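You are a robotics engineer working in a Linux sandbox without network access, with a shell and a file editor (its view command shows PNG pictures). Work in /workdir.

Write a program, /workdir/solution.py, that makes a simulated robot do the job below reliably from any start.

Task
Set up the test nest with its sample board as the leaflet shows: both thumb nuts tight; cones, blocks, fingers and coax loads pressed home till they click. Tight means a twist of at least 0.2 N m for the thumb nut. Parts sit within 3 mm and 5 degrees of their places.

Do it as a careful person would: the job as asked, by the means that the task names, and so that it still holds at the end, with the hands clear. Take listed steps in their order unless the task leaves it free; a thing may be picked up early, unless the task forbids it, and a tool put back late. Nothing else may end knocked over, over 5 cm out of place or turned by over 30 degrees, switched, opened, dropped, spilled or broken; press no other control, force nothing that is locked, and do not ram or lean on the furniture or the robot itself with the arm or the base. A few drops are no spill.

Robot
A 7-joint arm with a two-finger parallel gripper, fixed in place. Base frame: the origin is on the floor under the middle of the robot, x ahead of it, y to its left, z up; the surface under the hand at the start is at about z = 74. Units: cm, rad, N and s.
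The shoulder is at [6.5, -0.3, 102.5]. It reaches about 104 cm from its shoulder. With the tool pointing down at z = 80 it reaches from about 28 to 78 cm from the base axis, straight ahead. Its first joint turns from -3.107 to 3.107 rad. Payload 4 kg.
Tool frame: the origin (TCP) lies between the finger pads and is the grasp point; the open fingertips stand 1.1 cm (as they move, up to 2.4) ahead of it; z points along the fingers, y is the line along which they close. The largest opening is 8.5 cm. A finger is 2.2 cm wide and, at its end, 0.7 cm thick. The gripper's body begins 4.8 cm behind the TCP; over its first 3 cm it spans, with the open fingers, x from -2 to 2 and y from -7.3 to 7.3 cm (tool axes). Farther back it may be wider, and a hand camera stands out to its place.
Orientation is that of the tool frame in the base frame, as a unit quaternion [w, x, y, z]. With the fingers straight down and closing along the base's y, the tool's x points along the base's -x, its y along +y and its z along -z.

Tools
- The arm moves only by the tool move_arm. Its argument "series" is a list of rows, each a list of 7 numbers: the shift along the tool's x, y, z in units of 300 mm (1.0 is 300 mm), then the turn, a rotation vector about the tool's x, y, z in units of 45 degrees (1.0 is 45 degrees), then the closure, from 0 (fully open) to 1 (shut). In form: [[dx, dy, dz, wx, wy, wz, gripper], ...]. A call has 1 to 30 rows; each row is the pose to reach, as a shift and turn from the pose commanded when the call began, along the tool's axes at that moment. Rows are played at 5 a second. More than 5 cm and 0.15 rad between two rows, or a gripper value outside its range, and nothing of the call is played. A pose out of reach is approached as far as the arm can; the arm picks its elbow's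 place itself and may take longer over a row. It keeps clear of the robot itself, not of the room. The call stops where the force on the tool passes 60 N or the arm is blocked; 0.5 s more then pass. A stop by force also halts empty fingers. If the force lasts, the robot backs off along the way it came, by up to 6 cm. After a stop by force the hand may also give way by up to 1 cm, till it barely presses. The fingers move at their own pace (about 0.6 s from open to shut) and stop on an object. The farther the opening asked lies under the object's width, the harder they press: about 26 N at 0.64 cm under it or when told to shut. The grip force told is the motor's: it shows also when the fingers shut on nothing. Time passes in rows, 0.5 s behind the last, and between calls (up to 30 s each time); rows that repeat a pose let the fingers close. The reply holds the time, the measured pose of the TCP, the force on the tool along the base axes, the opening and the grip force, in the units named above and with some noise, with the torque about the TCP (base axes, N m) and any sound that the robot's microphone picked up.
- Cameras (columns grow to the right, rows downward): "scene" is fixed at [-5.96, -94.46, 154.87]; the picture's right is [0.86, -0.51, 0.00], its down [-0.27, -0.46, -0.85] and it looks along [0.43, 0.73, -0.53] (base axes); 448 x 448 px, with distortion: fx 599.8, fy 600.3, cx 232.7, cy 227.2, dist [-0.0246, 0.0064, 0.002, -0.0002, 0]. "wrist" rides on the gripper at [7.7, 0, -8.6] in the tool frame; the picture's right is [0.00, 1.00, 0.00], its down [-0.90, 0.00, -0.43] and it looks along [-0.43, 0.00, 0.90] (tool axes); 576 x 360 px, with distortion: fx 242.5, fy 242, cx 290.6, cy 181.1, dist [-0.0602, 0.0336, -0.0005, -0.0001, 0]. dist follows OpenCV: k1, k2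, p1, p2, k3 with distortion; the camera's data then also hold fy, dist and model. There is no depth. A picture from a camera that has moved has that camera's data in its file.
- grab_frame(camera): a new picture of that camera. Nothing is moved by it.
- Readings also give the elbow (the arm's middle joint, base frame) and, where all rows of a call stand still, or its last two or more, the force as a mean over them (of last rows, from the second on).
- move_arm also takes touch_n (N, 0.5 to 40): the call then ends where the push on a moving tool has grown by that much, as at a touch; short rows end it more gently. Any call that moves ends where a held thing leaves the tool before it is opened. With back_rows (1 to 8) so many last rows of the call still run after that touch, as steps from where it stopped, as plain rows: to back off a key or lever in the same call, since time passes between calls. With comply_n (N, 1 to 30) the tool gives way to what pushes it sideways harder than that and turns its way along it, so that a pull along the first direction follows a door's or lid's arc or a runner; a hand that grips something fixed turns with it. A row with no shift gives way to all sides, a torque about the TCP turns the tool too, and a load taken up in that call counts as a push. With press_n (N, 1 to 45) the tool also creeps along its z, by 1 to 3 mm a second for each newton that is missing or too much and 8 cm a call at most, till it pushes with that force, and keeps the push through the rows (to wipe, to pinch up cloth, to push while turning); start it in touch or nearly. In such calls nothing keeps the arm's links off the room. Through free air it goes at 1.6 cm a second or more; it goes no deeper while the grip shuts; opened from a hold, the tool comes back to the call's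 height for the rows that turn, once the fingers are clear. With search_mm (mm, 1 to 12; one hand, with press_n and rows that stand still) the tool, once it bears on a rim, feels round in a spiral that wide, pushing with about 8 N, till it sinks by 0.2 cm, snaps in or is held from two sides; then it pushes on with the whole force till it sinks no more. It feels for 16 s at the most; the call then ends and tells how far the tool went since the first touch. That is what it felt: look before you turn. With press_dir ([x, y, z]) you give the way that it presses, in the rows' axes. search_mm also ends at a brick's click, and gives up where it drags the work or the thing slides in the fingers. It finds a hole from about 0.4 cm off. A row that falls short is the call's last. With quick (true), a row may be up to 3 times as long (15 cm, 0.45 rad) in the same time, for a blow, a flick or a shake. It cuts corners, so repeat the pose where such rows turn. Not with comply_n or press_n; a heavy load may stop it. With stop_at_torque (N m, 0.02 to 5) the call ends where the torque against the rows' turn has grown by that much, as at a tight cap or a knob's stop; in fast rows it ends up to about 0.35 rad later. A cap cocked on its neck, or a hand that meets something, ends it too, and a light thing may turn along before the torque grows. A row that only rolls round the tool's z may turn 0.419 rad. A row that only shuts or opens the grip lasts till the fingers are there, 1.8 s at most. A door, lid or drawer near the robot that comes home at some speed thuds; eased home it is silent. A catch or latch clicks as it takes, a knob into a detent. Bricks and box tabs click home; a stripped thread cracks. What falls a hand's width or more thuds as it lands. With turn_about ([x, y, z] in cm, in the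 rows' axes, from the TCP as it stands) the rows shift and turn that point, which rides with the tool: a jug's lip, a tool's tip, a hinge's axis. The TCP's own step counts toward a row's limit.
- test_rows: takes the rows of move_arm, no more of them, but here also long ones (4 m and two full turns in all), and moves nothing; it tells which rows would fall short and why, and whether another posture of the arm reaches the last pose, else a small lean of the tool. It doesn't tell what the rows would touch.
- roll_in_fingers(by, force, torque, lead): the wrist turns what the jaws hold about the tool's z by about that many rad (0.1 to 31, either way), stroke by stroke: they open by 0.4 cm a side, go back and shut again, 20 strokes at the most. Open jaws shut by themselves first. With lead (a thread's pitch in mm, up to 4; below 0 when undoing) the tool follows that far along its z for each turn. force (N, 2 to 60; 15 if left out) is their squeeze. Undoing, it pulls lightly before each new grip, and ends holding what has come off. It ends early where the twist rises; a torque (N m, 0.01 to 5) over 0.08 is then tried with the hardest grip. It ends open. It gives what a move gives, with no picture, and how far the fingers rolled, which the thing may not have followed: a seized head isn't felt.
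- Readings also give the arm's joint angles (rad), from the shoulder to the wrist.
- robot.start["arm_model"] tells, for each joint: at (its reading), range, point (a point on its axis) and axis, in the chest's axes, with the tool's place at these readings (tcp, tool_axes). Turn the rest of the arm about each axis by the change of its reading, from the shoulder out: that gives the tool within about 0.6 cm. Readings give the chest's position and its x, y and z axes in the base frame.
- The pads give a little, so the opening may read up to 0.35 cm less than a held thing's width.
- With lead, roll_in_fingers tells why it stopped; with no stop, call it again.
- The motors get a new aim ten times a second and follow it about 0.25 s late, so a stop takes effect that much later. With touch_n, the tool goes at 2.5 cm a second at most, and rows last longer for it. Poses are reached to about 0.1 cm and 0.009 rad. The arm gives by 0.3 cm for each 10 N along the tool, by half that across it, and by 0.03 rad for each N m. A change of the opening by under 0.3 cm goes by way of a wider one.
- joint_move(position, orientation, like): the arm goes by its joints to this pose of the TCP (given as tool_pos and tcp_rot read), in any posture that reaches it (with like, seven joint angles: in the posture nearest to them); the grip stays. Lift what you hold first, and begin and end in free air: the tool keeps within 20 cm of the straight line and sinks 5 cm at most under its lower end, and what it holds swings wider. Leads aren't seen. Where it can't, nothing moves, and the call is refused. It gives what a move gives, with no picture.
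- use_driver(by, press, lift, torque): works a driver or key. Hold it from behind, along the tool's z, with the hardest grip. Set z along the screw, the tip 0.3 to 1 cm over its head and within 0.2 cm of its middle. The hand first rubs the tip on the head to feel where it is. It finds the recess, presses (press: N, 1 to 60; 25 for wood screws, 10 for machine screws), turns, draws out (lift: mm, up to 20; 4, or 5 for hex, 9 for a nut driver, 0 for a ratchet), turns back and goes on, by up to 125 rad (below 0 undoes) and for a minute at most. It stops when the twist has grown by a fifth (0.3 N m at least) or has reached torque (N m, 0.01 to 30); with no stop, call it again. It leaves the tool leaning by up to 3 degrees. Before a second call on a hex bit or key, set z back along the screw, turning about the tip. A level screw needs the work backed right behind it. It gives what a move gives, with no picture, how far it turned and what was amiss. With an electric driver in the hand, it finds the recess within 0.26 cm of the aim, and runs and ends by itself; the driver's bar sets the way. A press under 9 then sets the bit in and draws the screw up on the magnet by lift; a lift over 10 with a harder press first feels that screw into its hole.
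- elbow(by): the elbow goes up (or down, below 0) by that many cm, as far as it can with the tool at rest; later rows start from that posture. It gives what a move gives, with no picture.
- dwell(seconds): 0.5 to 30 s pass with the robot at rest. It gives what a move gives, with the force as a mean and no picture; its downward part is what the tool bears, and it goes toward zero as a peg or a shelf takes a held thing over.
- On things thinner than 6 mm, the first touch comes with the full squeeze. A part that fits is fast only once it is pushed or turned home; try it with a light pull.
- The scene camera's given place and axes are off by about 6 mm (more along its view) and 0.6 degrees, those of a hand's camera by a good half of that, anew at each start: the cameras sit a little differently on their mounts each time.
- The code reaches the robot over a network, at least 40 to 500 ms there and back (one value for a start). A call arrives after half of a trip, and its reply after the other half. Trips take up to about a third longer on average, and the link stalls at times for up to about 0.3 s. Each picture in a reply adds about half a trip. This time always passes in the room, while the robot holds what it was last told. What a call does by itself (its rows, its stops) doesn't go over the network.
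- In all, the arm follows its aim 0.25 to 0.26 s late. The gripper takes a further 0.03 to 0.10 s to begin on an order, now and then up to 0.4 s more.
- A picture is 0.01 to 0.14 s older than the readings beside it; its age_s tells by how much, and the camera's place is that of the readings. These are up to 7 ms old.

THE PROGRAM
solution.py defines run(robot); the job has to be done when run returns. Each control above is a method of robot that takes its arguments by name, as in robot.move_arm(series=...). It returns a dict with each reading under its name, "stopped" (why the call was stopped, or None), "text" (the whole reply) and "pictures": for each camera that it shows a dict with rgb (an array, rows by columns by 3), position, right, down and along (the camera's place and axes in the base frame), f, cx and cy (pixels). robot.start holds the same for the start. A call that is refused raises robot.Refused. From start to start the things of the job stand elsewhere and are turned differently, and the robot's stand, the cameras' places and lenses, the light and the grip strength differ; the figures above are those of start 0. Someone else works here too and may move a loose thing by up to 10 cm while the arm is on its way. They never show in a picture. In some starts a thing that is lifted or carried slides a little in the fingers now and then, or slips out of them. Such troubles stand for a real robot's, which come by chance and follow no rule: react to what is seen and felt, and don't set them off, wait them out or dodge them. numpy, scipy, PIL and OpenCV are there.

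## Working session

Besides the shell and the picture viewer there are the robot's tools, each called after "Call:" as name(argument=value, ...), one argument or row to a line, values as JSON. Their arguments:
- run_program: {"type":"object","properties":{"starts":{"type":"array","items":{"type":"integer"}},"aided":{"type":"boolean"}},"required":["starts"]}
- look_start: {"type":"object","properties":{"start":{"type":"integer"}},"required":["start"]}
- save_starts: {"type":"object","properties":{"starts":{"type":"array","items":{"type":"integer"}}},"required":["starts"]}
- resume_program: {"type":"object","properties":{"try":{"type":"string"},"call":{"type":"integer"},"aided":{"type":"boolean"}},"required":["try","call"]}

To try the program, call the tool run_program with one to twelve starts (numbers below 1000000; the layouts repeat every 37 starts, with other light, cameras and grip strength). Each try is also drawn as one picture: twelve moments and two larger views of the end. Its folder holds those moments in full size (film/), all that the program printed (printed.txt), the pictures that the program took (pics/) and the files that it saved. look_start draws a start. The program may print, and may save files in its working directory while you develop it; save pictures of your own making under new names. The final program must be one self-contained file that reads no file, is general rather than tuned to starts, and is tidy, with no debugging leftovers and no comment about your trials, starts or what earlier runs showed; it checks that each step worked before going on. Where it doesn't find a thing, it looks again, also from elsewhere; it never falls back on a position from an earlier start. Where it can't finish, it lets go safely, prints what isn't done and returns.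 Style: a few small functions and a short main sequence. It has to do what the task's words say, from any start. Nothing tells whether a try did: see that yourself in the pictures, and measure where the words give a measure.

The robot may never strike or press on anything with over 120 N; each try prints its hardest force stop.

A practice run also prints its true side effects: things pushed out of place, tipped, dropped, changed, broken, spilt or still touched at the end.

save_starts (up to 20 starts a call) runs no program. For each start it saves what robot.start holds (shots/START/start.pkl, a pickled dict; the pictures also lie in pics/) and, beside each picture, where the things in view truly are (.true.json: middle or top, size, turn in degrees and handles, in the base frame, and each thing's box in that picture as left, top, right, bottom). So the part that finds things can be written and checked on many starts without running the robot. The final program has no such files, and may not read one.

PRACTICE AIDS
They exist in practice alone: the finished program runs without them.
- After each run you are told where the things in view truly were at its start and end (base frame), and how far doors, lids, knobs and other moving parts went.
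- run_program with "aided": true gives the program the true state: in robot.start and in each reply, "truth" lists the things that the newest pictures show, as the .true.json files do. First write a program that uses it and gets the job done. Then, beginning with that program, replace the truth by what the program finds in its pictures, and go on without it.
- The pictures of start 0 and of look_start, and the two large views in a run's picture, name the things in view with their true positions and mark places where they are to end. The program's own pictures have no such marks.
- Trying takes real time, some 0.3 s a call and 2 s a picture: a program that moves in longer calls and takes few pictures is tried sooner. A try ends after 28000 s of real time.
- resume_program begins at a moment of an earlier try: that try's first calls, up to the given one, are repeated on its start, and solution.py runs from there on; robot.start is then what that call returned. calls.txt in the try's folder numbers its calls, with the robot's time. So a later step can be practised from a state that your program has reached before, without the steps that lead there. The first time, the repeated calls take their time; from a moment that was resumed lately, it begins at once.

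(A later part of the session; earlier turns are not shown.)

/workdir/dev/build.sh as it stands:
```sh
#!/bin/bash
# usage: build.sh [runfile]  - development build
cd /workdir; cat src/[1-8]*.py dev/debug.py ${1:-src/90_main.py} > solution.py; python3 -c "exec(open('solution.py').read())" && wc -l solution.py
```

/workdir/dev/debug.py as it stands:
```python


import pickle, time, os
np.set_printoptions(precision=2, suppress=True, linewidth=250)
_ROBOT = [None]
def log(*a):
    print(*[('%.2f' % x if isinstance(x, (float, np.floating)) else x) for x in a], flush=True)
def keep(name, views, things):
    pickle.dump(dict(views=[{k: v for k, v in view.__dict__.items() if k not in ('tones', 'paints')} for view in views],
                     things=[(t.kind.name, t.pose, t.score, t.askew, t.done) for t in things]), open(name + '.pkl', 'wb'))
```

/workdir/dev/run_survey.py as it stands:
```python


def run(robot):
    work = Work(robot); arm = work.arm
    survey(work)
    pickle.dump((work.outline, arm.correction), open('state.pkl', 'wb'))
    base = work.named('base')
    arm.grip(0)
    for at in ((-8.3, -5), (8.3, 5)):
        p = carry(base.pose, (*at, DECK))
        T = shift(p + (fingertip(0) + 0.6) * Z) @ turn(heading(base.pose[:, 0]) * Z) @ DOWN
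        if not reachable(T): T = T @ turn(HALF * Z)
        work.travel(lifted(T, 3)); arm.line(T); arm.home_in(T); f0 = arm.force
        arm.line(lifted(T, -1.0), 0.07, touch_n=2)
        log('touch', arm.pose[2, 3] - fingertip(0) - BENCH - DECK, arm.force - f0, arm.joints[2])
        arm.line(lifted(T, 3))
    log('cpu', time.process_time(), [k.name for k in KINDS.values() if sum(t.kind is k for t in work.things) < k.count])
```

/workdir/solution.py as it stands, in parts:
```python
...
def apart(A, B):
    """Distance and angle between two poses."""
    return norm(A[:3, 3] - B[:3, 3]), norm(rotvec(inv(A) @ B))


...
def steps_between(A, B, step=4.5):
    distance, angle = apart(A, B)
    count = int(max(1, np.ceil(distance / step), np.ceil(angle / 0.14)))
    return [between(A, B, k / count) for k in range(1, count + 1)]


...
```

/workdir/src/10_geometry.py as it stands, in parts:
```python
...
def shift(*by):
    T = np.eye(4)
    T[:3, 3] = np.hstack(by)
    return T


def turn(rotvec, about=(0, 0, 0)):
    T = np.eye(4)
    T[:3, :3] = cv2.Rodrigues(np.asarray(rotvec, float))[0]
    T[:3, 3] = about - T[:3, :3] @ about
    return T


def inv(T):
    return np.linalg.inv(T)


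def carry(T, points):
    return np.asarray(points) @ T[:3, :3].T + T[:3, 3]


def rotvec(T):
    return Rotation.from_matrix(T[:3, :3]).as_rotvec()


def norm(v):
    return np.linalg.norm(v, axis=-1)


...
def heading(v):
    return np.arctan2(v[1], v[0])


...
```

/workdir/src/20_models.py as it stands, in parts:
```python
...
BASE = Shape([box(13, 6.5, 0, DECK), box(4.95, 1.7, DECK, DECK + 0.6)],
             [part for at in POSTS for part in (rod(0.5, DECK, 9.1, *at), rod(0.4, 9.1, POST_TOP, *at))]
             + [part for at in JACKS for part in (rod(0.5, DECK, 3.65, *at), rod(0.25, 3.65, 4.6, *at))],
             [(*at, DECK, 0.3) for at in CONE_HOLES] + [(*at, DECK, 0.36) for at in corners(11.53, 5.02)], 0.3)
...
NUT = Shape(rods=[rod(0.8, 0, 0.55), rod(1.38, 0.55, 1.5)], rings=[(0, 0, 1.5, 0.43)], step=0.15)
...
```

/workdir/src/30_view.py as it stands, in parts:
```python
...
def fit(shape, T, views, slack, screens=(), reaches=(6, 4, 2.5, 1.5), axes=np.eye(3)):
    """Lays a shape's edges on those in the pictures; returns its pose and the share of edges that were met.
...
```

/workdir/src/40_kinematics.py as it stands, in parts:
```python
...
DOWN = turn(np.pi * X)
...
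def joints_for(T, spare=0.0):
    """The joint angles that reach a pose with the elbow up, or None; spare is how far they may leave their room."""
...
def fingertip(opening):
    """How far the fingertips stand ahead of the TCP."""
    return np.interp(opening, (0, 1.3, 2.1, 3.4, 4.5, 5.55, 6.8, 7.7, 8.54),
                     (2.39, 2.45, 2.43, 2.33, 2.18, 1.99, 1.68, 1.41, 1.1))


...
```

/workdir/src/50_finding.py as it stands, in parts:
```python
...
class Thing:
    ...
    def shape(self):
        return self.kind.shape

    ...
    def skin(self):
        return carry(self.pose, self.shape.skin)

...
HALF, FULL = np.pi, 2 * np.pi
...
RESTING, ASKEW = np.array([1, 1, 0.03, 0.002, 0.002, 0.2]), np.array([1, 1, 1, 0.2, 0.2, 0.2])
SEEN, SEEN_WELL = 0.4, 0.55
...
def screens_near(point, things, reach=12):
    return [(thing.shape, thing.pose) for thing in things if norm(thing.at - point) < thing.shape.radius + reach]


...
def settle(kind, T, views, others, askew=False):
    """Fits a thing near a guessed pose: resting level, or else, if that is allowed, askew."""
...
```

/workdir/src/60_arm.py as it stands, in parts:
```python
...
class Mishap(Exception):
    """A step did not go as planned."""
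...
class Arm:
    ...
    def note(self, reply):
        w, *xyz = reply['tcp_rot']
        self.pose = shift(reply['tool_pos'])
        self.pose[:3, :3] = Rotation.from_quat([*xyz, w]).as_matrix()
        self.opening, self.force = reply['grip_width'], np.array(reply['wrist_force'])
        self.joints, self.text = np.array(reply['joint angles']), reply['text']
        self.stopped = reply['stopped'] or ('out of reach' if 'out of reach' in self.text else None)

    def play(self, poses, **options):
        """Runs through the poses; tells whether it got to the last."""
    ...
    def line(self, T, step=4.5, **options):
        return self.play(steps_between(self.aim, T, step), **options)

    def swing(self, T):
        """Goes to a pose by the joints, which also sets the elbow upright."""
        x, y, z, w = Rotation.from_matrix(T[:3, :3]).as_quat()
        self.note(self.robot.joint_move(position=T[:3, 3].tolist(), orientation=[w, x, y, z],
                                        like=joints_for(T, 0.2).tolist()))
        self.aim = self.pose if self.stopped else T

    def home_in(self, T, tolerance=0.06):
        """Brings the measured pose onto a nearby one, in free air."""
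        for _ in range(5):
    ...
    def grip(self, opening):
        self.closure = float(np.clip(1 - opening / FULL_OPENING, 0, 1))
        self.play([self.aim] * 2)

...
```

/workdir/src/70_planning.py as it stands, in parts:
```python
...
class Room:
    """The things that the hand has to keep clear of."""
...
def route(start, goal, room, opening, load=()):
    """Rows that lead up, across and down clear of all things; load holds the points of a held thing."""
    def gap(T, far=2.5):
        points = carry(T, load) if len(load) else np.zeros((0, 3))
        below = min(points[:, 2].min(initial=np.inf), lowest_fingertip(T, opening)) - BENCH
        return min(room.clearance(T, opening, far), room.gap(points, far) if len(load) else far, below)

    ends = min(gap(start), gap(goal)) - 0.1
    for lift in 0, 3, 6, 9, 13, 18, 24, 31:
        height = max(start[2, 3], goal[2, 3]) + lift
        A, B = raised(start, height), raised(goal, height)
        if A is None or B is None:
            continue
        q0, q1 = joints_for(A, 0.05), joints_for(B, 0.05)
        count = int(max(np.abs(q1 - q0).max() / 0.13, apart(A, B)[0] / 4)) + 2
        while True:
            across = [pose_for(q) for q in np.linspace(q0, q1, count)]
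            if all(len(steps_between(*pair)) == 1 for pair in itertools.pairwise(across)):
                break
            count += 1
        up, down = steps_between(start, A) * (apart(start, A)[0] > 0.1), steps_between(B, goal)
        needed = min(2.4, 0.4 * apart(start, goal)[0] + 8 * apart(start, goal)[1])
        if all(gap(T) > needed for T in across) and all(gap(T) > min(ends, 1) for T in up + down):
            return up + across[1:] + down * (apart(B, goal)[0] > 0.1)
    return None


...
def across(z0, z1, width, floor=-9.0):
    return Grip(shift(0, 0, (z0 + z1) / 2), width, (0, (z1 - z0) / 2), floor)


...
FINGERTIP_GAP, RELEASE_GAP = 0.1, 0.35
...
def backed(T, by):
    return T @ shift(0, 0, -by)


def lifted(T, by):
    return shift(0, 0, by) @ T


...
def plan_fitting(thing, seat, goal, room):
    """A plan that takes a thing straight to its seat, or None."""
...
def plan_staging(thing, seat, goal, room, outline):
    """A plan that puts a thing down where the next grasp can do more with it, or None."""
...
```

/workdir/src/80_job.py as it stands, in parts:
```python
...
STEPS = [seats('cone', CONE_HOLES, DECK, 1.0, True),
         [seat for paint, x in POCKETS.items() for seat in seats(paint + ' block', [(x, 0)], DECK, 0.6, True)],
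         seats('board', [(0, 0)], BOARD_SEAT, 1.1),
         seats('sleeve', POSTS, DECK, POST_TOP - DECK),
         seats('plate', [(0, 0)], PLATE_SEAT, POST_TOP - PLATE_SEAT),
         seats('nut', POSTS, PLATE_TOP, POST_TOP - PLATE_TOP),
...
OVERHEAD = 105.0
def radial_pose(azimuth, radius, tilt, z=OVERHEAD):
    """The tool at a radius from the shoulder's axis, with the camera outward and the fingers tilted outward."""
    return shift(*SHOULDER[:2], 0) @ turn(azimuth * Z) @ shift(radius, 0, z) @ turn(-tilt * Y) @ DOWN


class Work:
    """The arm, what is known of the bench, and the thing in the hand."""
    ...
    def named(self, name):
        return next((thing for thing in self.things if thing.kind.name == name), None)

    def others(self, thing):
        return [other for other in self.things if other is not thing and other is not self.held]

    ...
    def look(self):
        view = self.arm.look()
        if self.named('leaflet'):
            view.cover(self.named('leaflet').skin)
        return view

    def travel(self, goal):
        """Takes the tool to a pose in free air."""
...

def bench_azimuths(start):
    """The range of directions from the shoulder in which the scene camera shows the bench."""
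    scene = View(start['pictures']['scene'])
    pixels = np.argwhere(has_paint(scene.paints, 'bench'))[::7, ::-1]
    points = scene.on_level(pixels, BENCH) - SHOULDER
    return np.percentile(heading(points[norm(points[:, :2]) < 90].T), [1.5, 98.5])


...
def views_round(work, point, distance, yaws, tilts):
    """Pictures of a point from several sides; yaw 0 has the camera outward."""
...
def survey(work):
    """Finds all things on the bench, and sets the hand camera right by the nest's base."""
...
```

Call:
run_program(
  starts=[0,2,7,12,13,14],
)

```text
start 0: the program crashed; ended at 31 s after 26 calls; force stops 0; side effects: none; picture: runs/010_start0/film.png
truly, at the start (base frame, cm): test nest base middle [47.3, 6.5, 79.3], turned -39.0 degrees; sample board middle [37.1, -24.6, 76.0], turned 176.0 degrees; spacer sleeve middle [59.3, 53.8, 76.5], turned -93.0 degrees; spacer sleeve middle [49.1, 48.9, 76.5], turned 164.0 degrees; press plate middle [49.5, -20.5, 76.0], turned -90.0 degrees; guide cone middle [37.0, 48.0, 78.8], turned -90.0 degrees; guide cone middle [37.0, 43.0, 78.8], turned -90.0 degrees; guide cone middle [37.0, 38.0, 78.8], turned -90.0 degrees; guide cone middle [37.0, 33.0, 78.8], turned -90.0 degrees; probe block middle [52.7, 40.9, 75.3], turned 103.0 degrees; probe block middle [59.5, 25.4, 75.3], turned -132.0 degrees; probe block middle [65.9, 19.0, 75.3], turned 112.0 degrees; probe block middle [68.3, 41.1, 75.3], turned 45.0 degrees; thumb nut middle [72.8, -16.6, 74.7], turned -163.0 degrees; thumb nut middle [60.4, -37.3, 74.7], turned 145.0 degrees; push finger middle [32.9, 35.6, 74.7], turned -177.0 degrees
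truly, at the end (base frame, cm): test nest base middle [47.3, 6.5, 79.3], turned -39.0 degrees; sample board middle [37.1, -24.6, 76.0], turned 176.0 degrees; spacer sleeve middle [59.3, 53.8, 76.5], turned -93.0 degrees; spacer sleeve middle [49.1, 48.9, 76.5], turned 164.0 degrees; press plate middle [49.5, -20.5, 76.0], turned -90.0 degrees; guide cone middle [37.0, 48.0, 78.8], turned -90.0 degrees; guide cone middle [37.0, 43.0, 78.8], turned -90.0 degrees; guide cone middle [37.0, 38.0, 78.8], turned -90.0 degrees; guide cone middle [37.0, 33.0, 78.8], turned -90.0 degrees; probe block middle [52.7, 40.9, 75.3], turned 103.0 degrees; probe block middle [59.5, 25.4, 75.3], turned -132.0 degrees; probe block middle [65.9, 19.0, 75.3], turned 112.0 degrees; probe block middle [68.3, 41.1, 75.3], turned 45.0 degrees; thumb nut middle [72.8, -16.6, 74.7], turned -163.0 degrees; thumb nut middle [60.4, -37.3, 74.7], turned 145.0 degrees; push finger middle [32.9, 35.6, 74.7], turned -177.0 degrees
Traceback (most recent call last):
  File "solution.py", line 1134, in run
    survey(work)
    ~~~~~~^^^^^^
  File "solution.py", line 1111, in survey
    close = views_round(work, work.things[0].at, 27, (-2.4, -1.2, 0, 1.2, 2.4, 0), (0, 0.25, 0, 0.25, 0, 0.6))
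  File "solution.py", line 1095, in views_round
    work.travel(pose)
    ~~~~~~~~~~~^^^^^^
  File "solution.py", line 1053, in travel
    rows = route(arm.aim, goal, Room(self.others(None)), arm.opening, load)
  File "solution.py", line 788, in route
    up, down = steps_between(start, A) * (apart(start, A)[0] > 0.1), steps_between(B, goal)
               ~~~~~~~~~~~~~~~~~~~~~~~~^~~~~~~~~~~~~~~~~~~~~~~~~~~~
TypeError: can't multiply sequence by non-int of type 'numpy.bool'

start 2: the program crashed; ended at 30 s after 24 calls; force stops 0; side effects: none; picture: runs/010_start2/film.png
truly, at the start (base frame, cm): test nest base middle [56.9, 8.8, 79.3], turned 87.0 degrees; sample board middle [70.5, -25.4, 74.6], turned 178.0 degrees; spacer sleeve middle [54.9, 34.1, 76.5], turned 34.0 degrees; spacer sleeve middle [46.5, 17.3, 76.5], turned 159.0 degrees; press plate middle [54.5, -25.5, 76.0], turned -90.0 degrees; guide cone middle [42.0, 43.0, 78.8], turned -90.0 degrees; guide cone middle [42.0, 38.0, 78.8], turned -90.0 degrees; guide cone middle [42.0, 33.0, 78.8], turned -90.0 degrees; guide cone middle [42.0, 28.0, 78.8], turned -90.0 degrees; probe block middle [54.8, 28.1, 75.3], turned -99.0 degrees; probe block middle [37.6, 49.0, 75.3], turned -39.0 degrees; probe block middle [36.2, 31.4, 75.3], turned -51.0 degrees; probe block middle [68.6, 26.5, 75.3], turned 63.0 degrees; thumb nut middle [65.2, -15.9, 74.7], turned -83.0 degrees; thumb nut middle [69.7, -3.8, 74.7], turned -96.0 degrees; push finger middle [45.1, 25.3, 76.6], turned 24.0 degrees
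truly, at the end (base frame, cm): test nest base middle [56.9, 8.8, 79.3], turned 87.0 degrees; sample board middle [70.5, -25.4, 74.6], turned 178.0 degrees; spacer sleeve middle [54.9, 34.1, 76.5], turned 34.0 degrees; spacer sleeve middle [46.5, 17.3, 76.5], turned 159.0 degrees; press plate middle [54.5, -25.5, 76.0], turned -90.0 degrees; guide cone middle [42.0, 43.0, 78.8], turned -90.0 degrees; guide cone middle [42.0, 38.0, 78.8], turned -90.0 degrees; guide cone middle [42.0, 33.0, 78.8], turned -90.0 degrees; guide cone middle [42.0, 28.0, 78.8], turned -90.0 degrees; probe block middle [54.8, 28.1, 75.3], turned -99.0 degrees; probe block middle [37.6, 49.0, 75.3], turned -39.0 degrees; probe block middle [36.2, 31.4, 75.3], turned -51.0 degrees; probe block middle [68.6, 26.5, 75.3], turned 63.0 degrees; thumb nut middle [65.2, -15.9, 74.7], turned -83.0 degrees; thumb nut middle [69.7, -3.8, 74.7], turned -96.0 degrees; push finger middle [45.1, 25.3, 76.6], turned 24.0 degrees
Traceback (most recent call last):
  File "solution.py", line 1134, in run
    survey(work)
    ~~~~~~^^^^^^
  File "solution.py", line 1111, in survey
    close = views_round(work, work.things[0].at, 27, (-2.4, -1.2, 0, 1.2, 2.4, 0), (0, 0.25, 0, 0.25, 0, 0.6))
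  File "solution.py", line 1095, in views_round
    work.travel(pose)
    ~~~~~~~~~~~^^^^^^
  File "solution.py", line 1053, in travel
    rows = route(arm.aim, goal, Room(self.others(None)), arm.opening, load)
  File "solution.py", line 788, in route
    up, down = steps_between(start, A) * (apart(start, A)[0] > 0.1), steps_between(B, goal)
               ~~~~~~~~~~~~~~~~~~~~~~~~^~~~~~~~~~~~~~~~~~~~~~~~~~~~
TypeError: can't multiply sequence by non-int of type 'numpy.bool'

start 7: the program crashed; ended at 33 s after 24 calls; force stops 0; side effects: none; picture: runs/010_start7/film.png
truly, at the start (base frame, cm): test nest base middle [41.9, 11.8, 79.3], turned 113.0 degrees; sample board middle [33.1, -7.8, 74.6], turned 177.0 degrees; spacer sleeve middle [26.4, 42.5, 76.5], turned 147.0 degrees; spacer sleeve middle [60.9, 10.6, 76.5], turned 46.0 degrees; press plate middle [44.5, -20.5, 76.0], turned -90.0 degrees; guide cone middle [32.0, 48.0, 78.8], turned -90.0 degrees; guide cone middle [32.0, 43.0, 78.8], turned -90.0 degrees; guide cone middle [32.0, 38.0, 78.8], turned -90.0 degrees; guide cone middle [32.0, 33.0, 78.8], turned -90.0 degrees; probe block middle [26.9, 56.2, 75.3], turned -48.0 degrees; probe block middle [49.7, 40.7, 75.3], turned -88.0 degrees; probe block middle [61.3, 4.6, 75.3], turned -14.0 degrees; probe block middle [26.1, 12.8, 75.3], turned 137.0 degrees; thumb nut middle [58.0, 20.5, 74.7], turned -84.0 degrees; thumb nut middle [61.4, -25.6, 74.7], turned -4.0 degrees; push finger middle [44.4, 32.9, 74.7], turned -56.0 degrees
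truly, at the end (base frame, cm): test nest base middle [41.9, 11.8, 79.3], turned 113.0 degrees; sample board middle [33.1, -7.8, 74.6], turned 177.0 degrees; spacer sleeve middle [26.4, 42.5, 76.5], turned 147.0 degrees; spacer sleeve middle [60.9, 10.6, 76.5], turned 46.0 degrees; press plate middle [44.5, -20.5, 76.0], turned -90.0 degrees; guide cone middle [32.0, 48.0, 78.8], turned -90.0 degrees; guide cone middle [32.0, 43.0, 78.8], turned -90.0 degrees; guide cone middle [32.0, 38.0, 78.8], turned -90.0 degrees; guide cone middle [32.0, 33.0, 78.8], turned -90.0 degrees; probe block middle [26.9, 56.2, 75.3], turned -48.0 degrees; probe block middle [49.7, 40.7, 75.3], turned -88.0 degrees; probe block middle [61.3, 4.6, 75.3], turned -14.0 degrees; probe block middle [26.1, 12.8, 75.3], turned 137.0 degrees; thumb nut middle [58.0, 20.5, 74.7], turned -84.0 degrees; thumb nut middle [61.4, -25.6, 74.7], turned -4.0 degrees; push finger middle [44.4, 32.9, 74.7], turned -56.0 degrees
Traceback (most recent call last):
  File "solution.py", line 1134, in run
    survey(work)
    ~~~~~~^^^^^^
  File "solution.py", line 1111, in survey
    close = views_round(work, work.things[0].at, 27, (-2.4, -1.2, 0, 1.2, 2.4, 0), (0, 0.25, 0, 0.25, 0, 0.6))
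  File "solution.py", line 1095, in views_round
    work.travel(pose)
    ~~~~~~~~~~~^^^^^^
  File "solution.py", line 1053, in travel
    rows = route(arm.aim, goal, Room(self.others(None)), arm.opening, load)
  File "solution.py", line 788, in route
    up, down = steps_between(start, A) * (apart(start, A)[0] > 0.1), steps_between(B, goal)
               ~~~~~~~~~~~~~~~~~~~~~~~~^~~~~~~~~~~~~~~~~~~~~~~~~~~~
TypeError: can't multiply sequence by non-int of type 'numpy.bool'

start 12: the program crashed; ended at 36 s after 28 calls; force stops 0; side effects: none; picture: runs/010_start12/film.png
truly, at the start (base frame, cm): test nest base middle [46.5, 10.0, 79.3], turned -90.0 degrees; sample board middle [62.8, -26.0, 74.6], turned 144.0 degrees; spacer sleeve middle [31.9, 8.9, 76.5], turned 100.0 degrees; spacer sleeve middle [49.2, 46.7, 76.5], turned 138.0 degrees; press plate middle [44.5, -20.5, 76.0], turned -90.0 degrees; guide cone middle [32.0, 48.0, 78.8], turned -90.0 degrees; guide cone middle [32.0, 43.0, 78.8], turned -90.0 degrees; guide cone middle [32.0, 38.0, 78.8], turned -90.0 degrees; guide cone middle [32.0, 33.0, 78.8], turned -90.0 degrees; probe block middle [59.9, 18.8, 75.3], turned -78.0 degrees; probe block middle [47.4, 32.9, 75.3], turned 135.0 degrees; probe block middle [71.8, 45.8, 75.3], turned -145.0 degrees; probe block middle [34.4, 22.6, 75.3], turned 107.0 degrees; thumb nut middle [32.3, -6.9, 74.7], turned 95.0 degrees; thumb nut middle [55.8, -18.7, 74.7], turned 63.0 degrees; push finger middle [51.6, 28.9, 74.7], turned -7.0 degrees
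truly, at the end (base frame, cm): test nest base middle [46.5, 10.0, 79.3], turned -90.0 degrees; sample board middle [62.8, -26.0, 74.6], turned 144.0 degrees; spacer sleeve middle [31.9, 8.9, 76.5], turned 100.0 degrees; spacer sleeve middle [49.2, 46.7, 76.5], turned 138.0 degrees; press plate middle [44.5, -20.5, 76.0], turned -90.0 degrees; guide cone middle [32.0, 48.0, 78.8], turned -90.0 degrees; guide cone middle [32.0, 43.0, 78.8], turned -90.0 degrees; guide cone middle [32.0, 38.0, 78.8], turned -90.0 degrees; guide cone middle [32.0, 33.0, 78.8], turned -90.0 degrees; probe block middle [59.9, 18.8, 75.3], turned -78.0 degrees; probe block middle [47.4, 32.9, 75.3], turned 135.0 degrees; probe block middle [71.8, 45.8, 75.3], turned -145.0 degrees; probe block middle [34.4, 22.6, 75.3], turned 107.0 degrees; thumb nut middle [32.3, -6.9, 74.7], turned 95.0 degrees; thumb nut middle [55.8, -18.7, 74.7], turned 63.0 degrees; push finger middle [51.6, 28.9, 74.7], turned -7.0 degrees
Traceback (most recent call last):
  File "solution.py", line 1134, in run
    survey(work)
    ~~~~~~^^^^^^
  File "solution.py", line 1111, in survey
    close = views_round(work, work.things[0].at, 27, (-2.4, -1.2, 0, 1.2, 2.4, 0), (0, 0.25, 0, 0.25, 0, 0.6))
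  File "solution.py", line 1095, in views_round
    work.travel(pose)
    ~~~~~~~~~~~^^^^^^
  File "solution.py", line 1053, in travel
    rows = route(arm.aim, goal, Room(self.others(None)), arm.opening, load)
  File "solution.py", line 788, in route
    up, down = steps_between(start, A) * (apart(start, A)[0] > 0.1), steps_between(B, goal)
               ~~~~~~~~~~~~~~~~~~~~~~~~^~~~~~~~~~~~~~~~~~~~~~~~~~~~
TypeError: can't multiply sequence by non-int of type 'numpy.bool'

start 13: the program crashed; ended at 31 s after 24 calls; force stops 0; side effects: none; picture: runs/010_start13/film.png
truly, at the start (base frame, cm): test nest base middle [48.1, 9.4, 79.3], turned -30.0 degrees; sample board middle [39.7, -19.8, 75.8], turned 85.0 degrees; spacer sleeve middle [58.5, 29.0, 76.5], turned -59.0 degrees; spacer sleeve middle [68.8, -2.2, 76.5], turned 104.0 degrees; press plate middle [54.4, -20.5, 76.0], turned -89.0 degrees; guide cone middle [42.0, 48.0, 78.8], turned -90.0 degrees; guide cone middle [42.0, 43.0, 78.8], turned -90.0 degrees; guide cone middle [42.0, 38.0, 78.8], turned -90.0 degrees; guide cone middle [42.0, 33.0, 78.8], turned -90.0 degrees; probe block middle [60.3, 50.3, 75.3], turned 10.0 degrees; probe block middle [59.8, 58.8, 75.3], turned 139.0 degrees; probe block middle [46.3, 25.4, 75.3], turned 135.0 degrees; probe block middle [69.0, 48.5, 75.3], turned -16.0 degrees; thumb nut middle [66.3, 6.8, 74.7], turned 7.0 degrees; thumb nut middle [47.9, -29.6, 74.7], turned 154.0 degrees; push finger middle [54.9, 50.2, 74.7], turned -127.0 degrees
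truly, at the end (base frame, cm): test nest base middle [48.1, 9.4, 79.3], turned -30.0 degrees; sample board middle [39.7, -19.8, 75.8], turned 85.0 degrees; spacer sleeve middle [58.5, 29.0, 76.5], turned -59.0 degrees; spacer sleeve middle [68.8, -2.2, 76.5], turned 104.0 degrees; press plate middle [54.4, -20.5, 76.0], turned -89.0 degrees; guide cone middle [42.0, 48.0, 78.8], turned -90.0 degrees; guide cone middle [42.0, 43.0, 78.8], turned -90.0 degrees; guide cone middle [42.0, 38.0, 78.8], turned -90.0 degrees; guide cone middle [42.0, 33.0, 78.8], turned -90.0 degrees; probe block middle [60.3, 50.3, 75.3], turned 10.0 degrees; probe block middle [59.8, 58.8, 75.3], turned 139.0 degrees; probe block middle [46.3, 25.4, 75.3], turned 135.0 degrees; probe block middle [69.0, 48.5, 75.3], turned -16.0 degrees; thumb nut middle [66.3, 6.8, 74.7], turned 7.0 degrees; thumb nut middle [47.9, -29.6, 74.7], turned 154.0 degrees; push finger middle [54.9, 50.2, 74.7], turned -127.0 degrees
Traceback (most recent call last):
  File "solution.py", line 1134, in run
    survey(work)
    ~~~~~~^^^^^^
  File "solution.py", line 1111, in survey
    close = views_round(work, work.things[0].at, 27, (-2.4, -1.2, 0, 1.2, 2.4, 0), (0, 0.25, 0, 0.25, 0, 0.6))
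  File "solution.py", line 1095, in views_round
    work.travel(pose)
    ~~~~~~~~~~~^^^^^^
  File "solution.py", line 1053, in travel
    rows = route(arm.aim, goal, Room(self.others(None)), arm.opening, load)
  File "solution.py", line 788, in route
    up, down = steps_between(start, A) * (apart(start, A)[0] > 0.1), steps_between(B, goal)
               ~~~~~~~~~~~~~~~~~~~~~~~~^~~~~~~~~~~~~~~~~~~~~~~~~~~~
TypeError: can't multiply sequence by non-int of type 'numpy.bool'

start 14: the program crashed; ended at 38 s after 24 calls; force stops 0; side effects: none; picture: runs/010_start14/film.png
truly, at the start (base frame, cm): test nest base middle [56.4, -8.0, 79.3], turned 172.0 degrees; sample board middle [43.8, -32.7, 76.2], turned -103.0 degrees; spacer sleeve middle [57.8, 16.2, 76.5], turned -10.0 degrees; spacer sleeve middle [40.3, 9.7, 76.5], turned 18.0 degrees; press plate middle [54.5, -30.5, 76.0], turned -90.0 degrees; guide cone middle [42.0, 38.0, 78.8], turned -90.0 degrees; guide cone middle [42.0, 33.0, 78.8], turned -90.0 degrees; guide cone middle [42.0, 28.0, 78.8], turned -90.0 degrees; guide cone middle [42.0, 23.0, 78.8], turned -90.0 degrees; probe block middle [55.5, 32.6, 75.3], turned -78.0 degrees; probe block middle [35.4, 15.6, 75.3], turned 42.0 degrees; probe block middle [36.7, 24.5, 75.3], turned -151.0 degrees; probe block middle [45.3, 46.5, 75.3], turned -79.0 degrees; thumb nut middle [72.6, -26.7, 74.7], turned -124.0 degrees; thumb nut middle [37.3, -28.5, 74.7], turned -174.0 degrees; push finger middle [63.6, 32.4, 74.7], turned 23.0 degrees
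truly, at the end (base frame, cm): test nest base middle [56.4, -8.0, 79.3], turned 172.0 degrees; sample board middle [43.8, -32.7, 76.2], turned -103.0 degrees; spacer sleeve middle [57.8, 16.2, 76.5], turned -10.0 degrees; spacer sleeve middle [40.3, 9.7, 76.5], turned 18.0 degrees; press plate middle [54.5, -30.5, 76.0], turned -90.0 degrees; guide cone middle [42.0, 38.0, 78.8], turned -90.0 degrees; guide cone middle [42.0, 33.0, 78.8], turned -90.0 degrees; guide cone middle [42.0, 28.0, 78.8], turned -90.0 degrees; guide cone middle [42.0, 23.0, 78.8], turned -90.0 degrees; probe block middle [55.5, 32.6, 75.3], turned -78.0 degrees; probe block middle [35.4, 15.6, 75.3], turned 42.0 degrees; probe block middle [36.7, 24.5, 75.3], turned -151.0 degrees; probe block middle [45.3, 46.5, 75.3], turned -79.0 degrees; thumb nut middle [72.6, -26.7, 74.7], turned -124.0 degrees; thumb nut middle [37.3, -28.5, 74.7], turned -174.0 degrees; push finger middle [63.6, 32.4, 74.7], turned 23.0 degrees
Traceback (most recent call last):
  File "solution.py", line 1134, in run
    survey(work)
    ~~~~~~^^^^^^
  File "solution.py", line 1111, in survey
    close = views_round(work, work.things[0].at, 27, (-2.4, -1.2, 0, 1.2, 2.4, 0), (0, 0.25, 0, 0.25, 0, 0.6))
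  File "solution.py", line 1095, in views_round
    work.travel(pose)
    ~~~~~~~~~~~^^^^^^
  File "solution.py", line 1053, in travel
    rows = route(arm.aim, goal, Room(self.others(None)), arm.opening, load)
  File "solution.py", line 788, in route
    up, down = steps_between(start, A) * (apart(start, A)[0] > 0.1), steps_between(B, goal)
               ~~~~~~~~~~~~~~~~~~~~~~~~^~~~~~~~~~~~~~~~~~~~~~~~~~~~
TypeError: can't multiply sequence by non-int of type 'numpy.bool'
```

```bash
cd /workdir && python3 - <<'E'
s=open('src/70_planning.py').read()
s=s.replace("up, down = steps_between(start, A) * (apart(start, A)[0] > 0.1), steps_between(B, goal)","up, down = (steps_between(*leg) if apart(*leg)[0] > 0.01 else [] for leg in ((start, A), (B, goal)))")
s=s.replace("return up + across[1:] + down * (apart(B, goal)[0] > 0.1)","return up + across[1:] + down")
open('src/70_planning.py','w').write(s)
E
dev/build.sh dev/run_survey.py
```

```text
1146 solution.py
```

Call:
run_program(
  starts=[7],
)

```text
start 7: the program crashed; ended at 57 s after 34 calls; force stops 0; side effects: none; picture: runs/011_start7/film.png
truly, at the start (base frame, cm): test nest base middle [41.9, 11.8, 79.3], turned 113.0 degrees; sample board middle [33.1, -7.8, 74.6], turned 177.0 degrees; spacer sleeve middle [26.4, 42.5, 76.5], turned 147.0 degrees; spacer sleeve middle [60.9, 10.6, 76.5], turned 46.0 degrees; press plate middle [44.5, -20.5, 76.0], turned -90.0 degrees; guide cone middle [32.0, 48.0, 78.8], turned -90.0 degrees; guide cone middle [32.0, 43.0, 78.8], turned -90.0 degrees; guide cone middle [32.0, 38.0, 78.8], turned -90.0 degrees; guide cone middle [32.0, 33.0, 78.8], turned -90.0 degrees; probe block middle [26.9, 56.2, 75.3], turned -48.0 degrees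; probe block middle [49.7, 40.7, 75.3], turned -88.0 degrees; probe block middle [61.3, 4.6, 75.3], turned -14.0 degrees; probe block middle [26.1, 12.8, 75.3], turned 137.0 degrees; thumb nut middle [58.0, 20.5, 74.7], turned -84.0 degrees; thumb nut middle [61.4, -25.6, 74.7], turned -4.0 degrees; push finger middle [44.4, 32.9, 74.7], turned -56.0 degrees
truly, at the end (base frame, cm): test nest base middle [41.9, 11.8, 79.3], turned 113.0 degrees; sample board middle [33.1, -7.8, 74.6], turned 177.0 degrees; spacer sleeve middle [26.4, 42.5, 76.5], turned 147.0 degrees; spacer sleeve middle [60.9, 10.6, 76.5], turned 46.0 degrees; press plate middle [44.5, -20.5, 76.0], turned -90.0 degrees; guide cone middle [32.0, 48.0, 78.8], turned -90.0 degrees; guide cone middle [32.0, 43.0, 78.8], turned -90.0 degrees; guide cone middle [32.0, 38.0, 78.8], turned -90.0 degrees; guide cone middle [32.0, 33.0, 78.8], turned -90.0 degrees; probe block middle [26.9, 56.2, 75.3], turned -48.0 degrees; probe block middle [49.7, 40.7, 75.3], turned -88.0 degrees; probe block middle [61.3, 4.6, 75.3], turned -14.0 degrees; probe block middle [26.1, 12.8, 75.3], turned 137.0 degrees; thumb nut middle [58.0, 20.5, 74.7], turned -84.0 degrees; thumb nut middle [61.4, -25.6, 74.7], turned -4.0 degrees; push finger middle [44.4, 32.9, 74.7], turned -56.0 degrees
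elbow [-0.27  0.5  -0.86  1.72  0.42  1.11 -0.41]
elbow [-0.8   0.64 -1.4   1.92  0.5   1.    0.75]
elbow [-0.55  0.76 -1.58  1.92  0.79  1.32  1.45]
Traceback (most recent call last):
  File "solution.py", line 1134, in run
    survey(work)
    ~~~~~~^^^^^^
  File "solution.py", line 1117, in survey
    work.things += search(kind, kind.count, charts[kind.shape.radius < 9], work.things)
                                            ~~~~~~^^^^^^^^^^^^^^^^^^^^^^^
TypeError: tuple indices must be integers or slices, not numpy.bool
```

```bash
cd /workdir && sed -i 's/charts\[kind.shape.radius < 9\]/charts[int(kind.shape.radius < 9)]/' src/80_job.py && cat > dev/run_x.py <<'E'


def run(robot):
    work = Work(robot); arm = work.arm
    arm.line(lifted(arm.aim, max(0, OVERHEAD - arm.aim[2, 3])))
    for r, z in ((45, 92), (60, 92)):
        T = radial_pose(0.5, r, 0, z); arm.swing(lifted(T, 10)); arm.line(T); log('start', arm.joints)
        for a in (0.8, 1.6, 2.4, 1.2, 0, -1.2, -2.4, -1.2, 0):
            arm.line(T @ turn(a * Z)); log(a, arm.joints)
    for a in (2.4, 0):
        t=time.time(); arm.swing(T @ turn(a * Z)); log('swing', arm.joints, arm.text[:60], arm.pose[:3, 3] - T[:3, 3])
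        arm.line(lifted(arm.aim, -3)); arm.line(lifted(arm.aim, 6)); log(arm.joints)
E
dev/build.sh dev/run_x.py
```

```text
1141 solution.py
```

Call:
run_program(
  starts=[7],
)

```text
start 7: the program ran to its end; ended at 76 s after 29 calls; force stops 0; side effects: none; picture: runs/012_start7/film.png
truly, at the start (base frame, cm): test nest base middle [41.9, 11.8, 79.3], turned 113.0 degrees; sample board middle [33.1, -7.8, 74.6], turned 177.0 degrees; spacer sleeve middle [26.4, 42.5, 76.5], turned 147.0 degrees; spacer sleeve middle [60.9, 10.6, 76.5], turned 46.0 degrees; press plate middle [44.5, -20.5, 76.0], turned -90.0 degrees; guide cone middle [32.0, 48.0, 78.8], turned -90.0 degrees; guide cone middle [32.0, 43.0, 78.8], turned -90.0 degrees; guide cone middle [32.0, 38.0, 78.8], turned -90.0 degrees; guide cone middle [32.0, 33.0, 78.8], turned -90.0 degrees; probe block middle [26.9, 56.2, 75.3], turned -48.0 degrees; probe block middle [49.7, 40.7, 75.3], turned -88.0 degrees; probe block middle [61.3, 4.6, 75.3], turned -14.0 degrees; probe block middle [26.1, 12.8, 75.3], turned 137.0 degrees; thumb nut middle [58.0, 20.5, 74.7], turned -84.0 degrees; thumb nut middle [61.4, -25.6, 74.7], turned -4.0 degrees; push finger middle [44.4, 32.9, 74.7], turned -56.0 degrees
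truly, at the end (base frame, cm): test nest base middle [41.9, 11.8, 79.3], turned 113.0 degrees; sample board middle [33.1, -7.8, 74.6], turned 177.0 degrees; spacer sleeve middle [26.4, 42.5, 76.5], turned 147.0 degrees; spacer sleeve middle [60.9, 10.6, 76.5], turned 46.0 degrees; press plate middle [44.5, -20.5, 76.0], turned -90.0 degrees; guide cone middle [32.0, 48.0, 78.8], turned -90.0 degrees; guide cone middle [32.0, 43.0, 78.8], turned -90.0 degrees; guide cone middle [32.0, 38.0, 78.8], turned -90.0 degrees; guide cone middle [32.0, 33.0, 78.8], turned -90.0 degrees; probe block middle [26.9, 56.2, 75.3], turned -48.0 degrees; probe block middle [49.7, 40.7, 75.3], turned -88.0 degrees; probe block middle [61.3, 4.6, 75.3], turned -14.0 degrees; probe block middle [26.1, 12.8, 75.3], turned 137.0 degrees; thumb nut middle [58.0, 20.5, 74.7], turned -84.0 degrees; thumb nut middle [61.4, -25.6, 74.7], turned -4.0 degrees; push finger middle [44.4, 32.9, 74.7], turned -56.0 degrees
start [ 0.48  0.46 -0.03  1.68  0.02  1.   -0.01]
0.80 [ 0.61  0.46  0.16  1.7  -0.09  0.99 -0.72]
1.60 [ 0.74  0.47  0.35  1.71 -0.19  1.   -1.42]
2.40 [ 0.89  0.5   0.58  1.71 -0.31  1.03 -2.11]
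1.20 [ 0.68  0.46  0.27  1.7  -0.14  1.   -1.06]
0 [ 0.48  0.46 -0.03  1.69  0.02  0.99 -0.02]
-1.20 [ 0.28  0.48 -0.31  1.68  0.17  1.    1.04]
-2.40 [ 0.08  0.55 -0.63  1.68  0.36  1.04  2.08]
-1.20 [ 0.27  0.49 -0.33  1.68  0.18  1.    1.04]
0 [ 0.47  0.46 -0.04  1.69  0.02  0.99 -0.02]
start [ 0.49  0.79 -0.03  1.08  0.02  1.27 -0.01]
0.80 [ 0.57  0.79  0.15  1.08 -0.12  1.28 -0.72]
1.60 [ 0.67  0.8   0.37  1.09 -0.27  1.3  -1.43]
2.40 [ 0.74  0.82  0.55  1.09 -0.4   1.32 -2.15]
1.20 [ 0.62  0.8   0.26  1.08 -0.19  1.29 -1.08]
0 [ 0.49  0.79 -0.02  1.07  0.02  1.28 -0.  ]
-1.20 [ 0.36  0.81 -0.3   1.07  0.23  1.29  1.06]
-2.40 [ 0.26  0.86 -0.57  1.06  0.44  1.33  2.14]
-1.20 [ 0.36  0.82 -0.3   1.06  0.23  1.3   1.06]
0 [ 0.48  0.79 -0.03  1.07  0.02  1.28 -0.01]
swing [ 0.52  0.79  0.03  1.08 -0.02  1.27 -2.38] time: 63.8
tool_pos: [58.63, 28.8, 92.0]
tcp_rot: [0.001, -0 [-0.02  0.03  0.  ]
[ 0.52  0.76  0.04  1.03 -0.03  1.35 -2.38]
swing [ 0.49  0.79 -0.01  1.07  0.01  1.28 -0.01] time: 73.6
tool_pos: [58.61, 28.75, 91.99]
tcp_rot: [0.0, 0. [-0.04 -0.02 -0.01]
[ 0.49  0.77 -0.01  1.03  0.01  1.35 -0.  ]
```

```bash
cd /workdir && python3 - <<'E'
s=open('src/70_planning.py').read()
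s=s.replace("return up + across[1:] + down","return up, across[1:], down")
open('src/70_planning.py','w').write(s)
s=open('src/80_job.py').read()
old=s[s.index("        rows = route(arm.aim"):s.index("def bench_azimuths")]
new='''        legs = route(arm.aim, goal, Room(self.others(None)), arm.opening, load)
        if legs is None:
            raise Mishap('no way leads there')
        up, over, down = legs
        change = joints_for(over[-1], 0.2) - arm.joints
        if abs(change[2]) + 0.3 * abs(change[6]) < 0.45:
            arrived = arm.play(up + over + down)
        else:
            stops = np.linspace(-1, len(over) - 1, int(abs(change[0]) / 1.2) + 2).round().astype(int)[1:]
            arrived = arm.play(up) and all(arm.swing(over[k]) for k in stops) and arm.play(down)
        if not arrived:
            raise Mishap(f'the arm was stopped on its way ({arm.stopped})')

    def place(self, thing, pose):
        """Notes a thing's new pose; the parts that are fitted go with the base."""
        move = pose @ inv(thing.pose)
        for other in self.things:
            if other is thing or (other.done and thing.shape is BASE):
                other.pose = move @ other.pose


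'''
s=s.replace(old,new)
open('src/80_job.py','w').write(s)
s=open('src/60_arm.py').read()
s=s.replace("""        self.aim = self.pose if self.stopped else T

""","""        self.aim = self.pose if self.stopped else T
        return not self.stopped

""")
open('src/60_arm.py','w').write(s)
E
cat > src/85_handling.py <<'E'


# ---------------------------------------------------------------- taking and fitting

def refit(work, thing, views):
    """Fits a thing anew in close pictures; tells whether it is still there."""
    found = settle(thing.kind, thing.pose, views, work.others(thing), thing.askew)
    log('  refit', thing.kind.name, found.score, found.at - thing.at, apart(found.pose, thing.pose)[1])
    if found.score > SEEN:
        work.place(thing, found.pose)
    return found.score > SEEN


def take(work, thing, plan):
    """Looks at a thing from close by, grips it and lifts it."""
    arm, before = work.arm, thing.pose
    arm.grip(plan.opening + 2)
    work.travel(backed(plan.source @ plan.grasp, 6))
    views = [work.look()]
    if thing.askew:
        views += views_round(work, thing.at, 20, (-1, 1), (0.3, 0.3))
        work.travel(backed(plan.source @ plan.grasp, 6))
        thing.pose, score = fit(thing.shape, thing.pose, views, ASKEW, screens_near(thing.at, work.others(thing)))
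        log('  askew', score, thing.at - carry(before, thing.shape.middle))
    elif not refit(work, thing, views):
        raise Mishap(f'the {thing.kind.name} is gone')
    tool = thing.pose @ inv(before) @ plan.source @ plan.grasp
    arm.grip(plan.opening)
    arm.line(backed(tool, 3))
    arm.home_in(backed(tool, 3), 0.1)
    if not arm.line(tool, 0.3, touch_n=4):
        log('  touched', (inv(tool) @ arm.pose)[:3, 3], arm.force)
    else:
        arm.home_in(tool)
    e0 = (inv(tool) @ arm.pose)[:3, 3]
    arm.grip(0)
    work.held, work.in_hand = thing, inv(arm.pose) @ tool @ inv(plan.grasp)
    log('  gripped', arm.opening, plan.width, e0, (inv(tool) @ arm.pose)[:3, 3], arm.force)
    if arm.opening < plan.width - 0.6:
        raise Mishap('nothing gripped')
    ok = arm.line(lifted(arm.aim, 2), 0.7)
    log('  lifted', ok, arm.opening, arm.force)


def sounds(arm):
    return [line for line in arm.text.split('\n') if not line.startswith(('time', 'tool_pos', 'tcp_rot', 'wrist_f', 'moment', 'grip', 'joint a', 'elbow', 'chest'))]


def fit_into_seat(work, plan, seat):
    arm, thing, host = work.arm, work.held, work.named(seat.host)
    local = inv(host.pose) @ plan.target
    work.travel(lifted(plan.target @ plan.grasp, seat.stroke + 1.5))
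    view = work.look()
    held = view.tool @ work.in_hand
    seen, score = fit(thing.shape, held, [view], np.array([0.2, 0.2, 0.1, 0.02, 0.04, 0.04]), (), (5, 3, 2, 1.5), view.tool[:3, :3])
    log('  in hand', score, (carry(seen, thing.shape.middle) - carry(held, thing.shape.middle)) @ view.tool[:3, :3], rotvec(seen @ inv(held)) @ view.tool[:3, :3] * 57.3)
    if score > 0.3:
        work.in_hand = inv(view.tool) @ seen
    found, score = fit(host.shape, host.pose, [view], RESTING, [(thing.shape, seen)] + screens_near(host.at, work.others(host)))
    log('  host', score, found[:3, 3] - host.pose[:3, 3], apart(found, host.pose)[1] * 57.3)
    keep(f'hover{len([t for t in work.things if t.done])}', [view], work.things)
    work.place(host, found)
    tool = host.pose @ local @ inv(work.in_hand)
    above = lifted(tool, seat.stroke + 0.4)
    arm.line(above)
    arm.home_in(above)
    f0 = arm.force
    state = lambda: (arm.pose[:3, 3] - tool[:3, 3], arm.force - f0, arm.opening, sounds(arm))
    arm.line(lifted(tool, plan.short - 0.1 * (plan.short == 0)), 0.15 if seat.stroke < 3 else 0.25, touch_n=5)
    log('  down', *state())
    depth = arm.pose[2, 3] - tool[2, 3]
    if thing.shape is NUT:
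        arm.play([arm.aim] * 3, press_n=5)
        log('  bear', *state())
        for k in range(3):
            arm.note(work.robot.roll_in_fingers(by=31, force=20, torque=0.3, lead=1.25))
            log('  roll', *state())
            if arm.pose[2, 3] - tool[2, 3] < 0.1 or 'twist' in arm.text: break
        arm.aim = arm.pose
    elif plan.short == 0 and (seat.clicks or depth > 0.2):
        search = dict(search_mm=4) if depth > seat.stroke - 0.25 else {}
        arm.play([arm.aim] * 8, press_n=30 if seat.clicks else 8, press_dir=(-arm.aim[2, :3]).tolist(), **search)
        log('  press', search, *state())
        arm.line(lifted(arm.aim, 0.6 * seat.clicks))
    arm.grip(plan.width + 2 * RELEASE_GAP)
    thing.pose, thing.done, work.held = host.pose @ local, True, None
    arm.line(backed(arm.aim, 3), 1)
    arm.aim = arm.pose
    if plan.short > 0:
        top = carry(thing.pose, (0, 0, thing.shape.skin[:, 2].max()))
        T = min((shift(top + fingertip(0) * Z) @ turn((heading(host.pose[:, 0]) + a) * Z) @ DOWN for a in (0, HALF)), key=lambda T: abs(joints_for(T, 1)[6] - arm.joints[6]))
        arm.grip(0)
        work.travel(lifted(T, 3))
        keep(f'loose{len([t for t in work.things if t.done])}', [work.look()], work.things)
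        arm.home_in(lifted(T, 3), 0.1)
        tool = T
        arm.line(T, 0.2, touch_n=5)
        log('  top', *state())
        arm.play([arm.aim] * 8, press_n=30)
        log('  push', *state())
        arm.line(lifted(arm.aim, 4))
        arm.aim = arm.pose


def put_down(work, plan):
    arm, thing = work.arm, work.held
    tool = lifted(plan.target @ inv(work.in_hand), plan.short)
    work.travel(lifted(tool, 2))
    arm.home_in(lifted(tool, 2), 0.1)
    arm.line(lifted(tool, -0.05), 0.25, touch_n=3)
    log('  put', arm.pose[:3, 3] - tool[:3, 3], arm.force)
    arm.grip(plan.width + 1.2)
    thing.pose, thing.askew, work.held = plan.target, False, None
    arm.line(backed(arm.aim, 3), 1)


def fill(work, seat):
    for attempt in range(3):
        goal = work.goal(seat)
        loose = sorted((t for t in work.things if t.kind is seat.kind and not t.done), key=lambda t: norm(t.at - goal[:3, 3]))
        t0 = time.process_time()
        plans = [(plan_fitting(t, seat, goal, Room(work.others(t))), t) for t in loose]
        plans = sorted((p for p in plans if p[0]), key=lambda p: p[0].cost)
        if plans:
            plan, thing = plans[0]
            log(seat.kind.name, 'direct', plan.cost, plan.short, time.process_time() - t0, work.arm.text[:12])
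            take(work, thing, plan)
            return fit_into_seat(work, plan, seat)
        for thing in loose:
            plan = plan_staging(thing, seat, goal, Room(work.others(thing)), work.outline)
            if plan:
                log(seat.kind.name, 'staging', plan.cost, plan.short, time.process_time() - t0)
                take(work, thing, plan)
                put_down(work, plan)
                break
        else:
            raise Mishap('no plan')
E
cat > dev/run_a.py <<'E'


def run(robot):
    import traceback
    work = Work(robot); arm = work.arm
    try:
        survey(work)
        for seat in itertools.chain(*STEPS):
            fill(work, seat)
        keep('end', views_round(work, work.named('base').at, 25, (0, 1.5, -1.5), (0.5, 0.5, 0.5)), work.things)
    except Exception as e:
        log(''.join(traceback.format_exception(e)[-3:]), arm.text)
    log('cpu', time.process_time())
E
dev/build.sh dev/run_a.py
```

```text
1292 solution.py
```

Call:
run_program(
  starts=[0],
)

```text
start 0: the program ran to its end; ended at 688 s after 439 calls; force stops 0; side effects: none; picture: runs/013_start0/film.png
truly, at the start (base frame, cm): test nest base middle [47.3, 6.5, 79.3], turned -39.0 degrees; sample board middle [37.1, -24.6, 76.0], turned 176.0 degrees; spacer sleeve middle [59.3, 53.8, 76.5], turned -93.0 degrees; spacer sleeve middle [49.1, 48.9, 76.5], turned 164.0 degrees; press plate middle [49.5, -20.5, 76.0], turned -90.0 degrees; guide cone middle [37.0, 48.0, 78.8], turned -90.0 degrees; guide cone middle [37.0, 43.0, 78.8], turned -90.0 degrees; guide cone middle [37.0, 38.0, 78.8], turned -90.0 degrees; guide cone middle [37.0, 33.0, 78.8], turned -90.0 degrees; probe block middle [52.7, 40.9, 75.3], turned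 103.0 degrees; probe block middle [59.5, 25.4, 75.3], turned -132.0 degrees; probe block middle [65.9, 19.0, 75.3], turned 112.0 degrees; probe block middle [68.3, 41.1, 75.3], turned 45.0 degrees; thumb nut middle [72.8, -16.6, 74.7], turned -163.0 degrees; thumb nut middle [60.4, -37.3, 74.7], turned 145.0 degrees; push finger middle [32.9, 35.6, 74.7], turned -177.0 degrees
truly, at the end (base frame, cm): test nest base middle [47.2, 6.5, 79.3], turned -39.0 degrees; sample board middle [47.2, 6.6, 80.8], turned -38.0 degrees; spacer sleeve middle [55.4, -0.1, 79.9], turned -114.0 degrees; spacer sleeve middle [39.1, 13.1, 79.9], turned 146.0 degrees; press plate middle [47.3, 6.6, 82.8], turned -39.0 degrees; guide cone middle [51.0, 1.0, 78.9], turned -131.0 degrees; guide cone middle [41.0, 9.0, 78.8], turned -128.0 degrees; probe block middle [44.3, 8.9, 78.8], turned 142.0 degrees; probe block middle [46.2, 7.3, 78.7], turned 141.0 degrees; probe block middle [48.2, 5.8, 78.7], turned 141.0 degrees; probe block middle [50.2, 4.2, 78.7], turned -39.0 degrees; thumb nut middle [71.9, -25.2, 74.7], turned -156.0 degrees; thumb nut middle [41.7, 12.0, 84.5], turned -9.0 degrees; push finger middle [32.9, 35.6, 74.7], turned -177.0 degrees; push finger middle [52.2, 25.0, 74.7], turned 164.0 degrees; push finger middle [65.5, 25.8, 74.7], turned -26.0 degrees
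 the tool changed by as much as was asked; the commanded pose now lies on the row's line, as far along as the tool got"]
  press {'search_mm': 4} [-0.26 -0.1  -0.01] [0.6 0.  0.2] 4.99 ['mean force: [-0.7, -0.24, 3.22]', "joints allow a turn about the tool's z of: [3.316, -4.887]", 'the tool went since the first touch: [-0.28, -0.14, -2.3]', 'stopped in row 8: it sank and bears again, or is held from two sides; the commanded pose is now the measured one']
nut direct 0.67 0.00 3.11 time: 607.4

  refit nut 0.87 [-0.13  0.01  0.  ] 0.00
  gripped 2.77 2.76 [-0.04  0.    0.02] [-0.03 -0.    0.02] [-0.4 -0.6 -0.7]
  lifted True 2.77 [ 0.2 -0.4 -1. ]
  in hand 0.87 [-0.17  0.17 -0.02] [ 0.16  0.54 -0.01]
  host 0.73 [ 0.06  0.03 -0.01] 0.15
  down [ 0.02 -0.01  1.43] [ 0.7 -0.1  0.6] 2.77 ["joints allow a turn about the tool's z of: [4.363, -4.363]", "stopped in row 6: the force on the tool changed by as much as was asked; the commanded pose now lies on the row's line, as far along as the tool got"]
  bear [ 0.07 -0.03  1.42] [-1.5  0.5  5.1] 2.77 ['mean force: [-1.53, 0.42, 3.82]', "joints allow a turn about the tool's z of: [4.363, -4.363]"]
  roll [ 0.01 -0.4   1.12] [-0.1  0.2 -0.1] 0.00 ['mean force: [-0.38, -0.03, 0.28]', 'fingers rolled: 4.014', 'strokes: 2', 'stopped: the grip shut on nothing']
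  roll [ 0.01 -0.4   1.12] [0.2 0.7 0.2] 0.00 ['mean force: [-0.12, 0.01, 0.23]', 'fingers rolled: 0.0', 'strokes: 0', 'stopped: the jaws are shut, and hold nothing']
  roll [ 0.01 -0.4   1.12] [ 0.1 -0.7 -0.1] 0.00 ['mean force: [0.0, 0.05, 0.01]', 'fingers rolled: 0.0', 'strokes: 0', 'stopped: the jaws are shut, and hold nothing']
nut direct 0.68 0.00 1.34 time: 671.1

  refit nut 0.80 [-0.15  0.01  0.  ] 0.00
  gripped 0.00 2.76 [-0.    0.04  0.01] [-0.01  0.03  0.  ] [ 0.3  0.  -0.4]
  File "solution.py", line 1259, in fill
    take(work, thing, plan)
    ~~~~^^^^^^^^^^^^^^^^^^^
  File "solution.py", line 1172, in take
    raise Mishap('nothing gripped')
<run_path>.Mishap: nothing gripped
 time: 688.3
tool_pos: [72.88, -16.53, 76.71]
tcp_rot: [-0.003, 0.966, -0.26, 0.001]
wrist_force: [0.3, 0.0, -0.4]
mean force: [0.18, -0.06, 0.16]
moment: [0.03, -0.02, 0.0]
grip_width: 0.0
gripper_force: 20.6
joint angles: [-0.248, 1.194, -0.002, 0.709, -0.005, 1.236, -0.278]
elbow: [43.6, -10.14, 117.65]
joints allow a turn about the tool's z of: [2.967, -3.491]
chest position: [0.01, -0.01, 102.47]
chest axes: [[1.0, 0.0, 0.0], [0.0, 1.0, 0.0], [0.0, 0.0, 1.0]]
cpu 52.50
```

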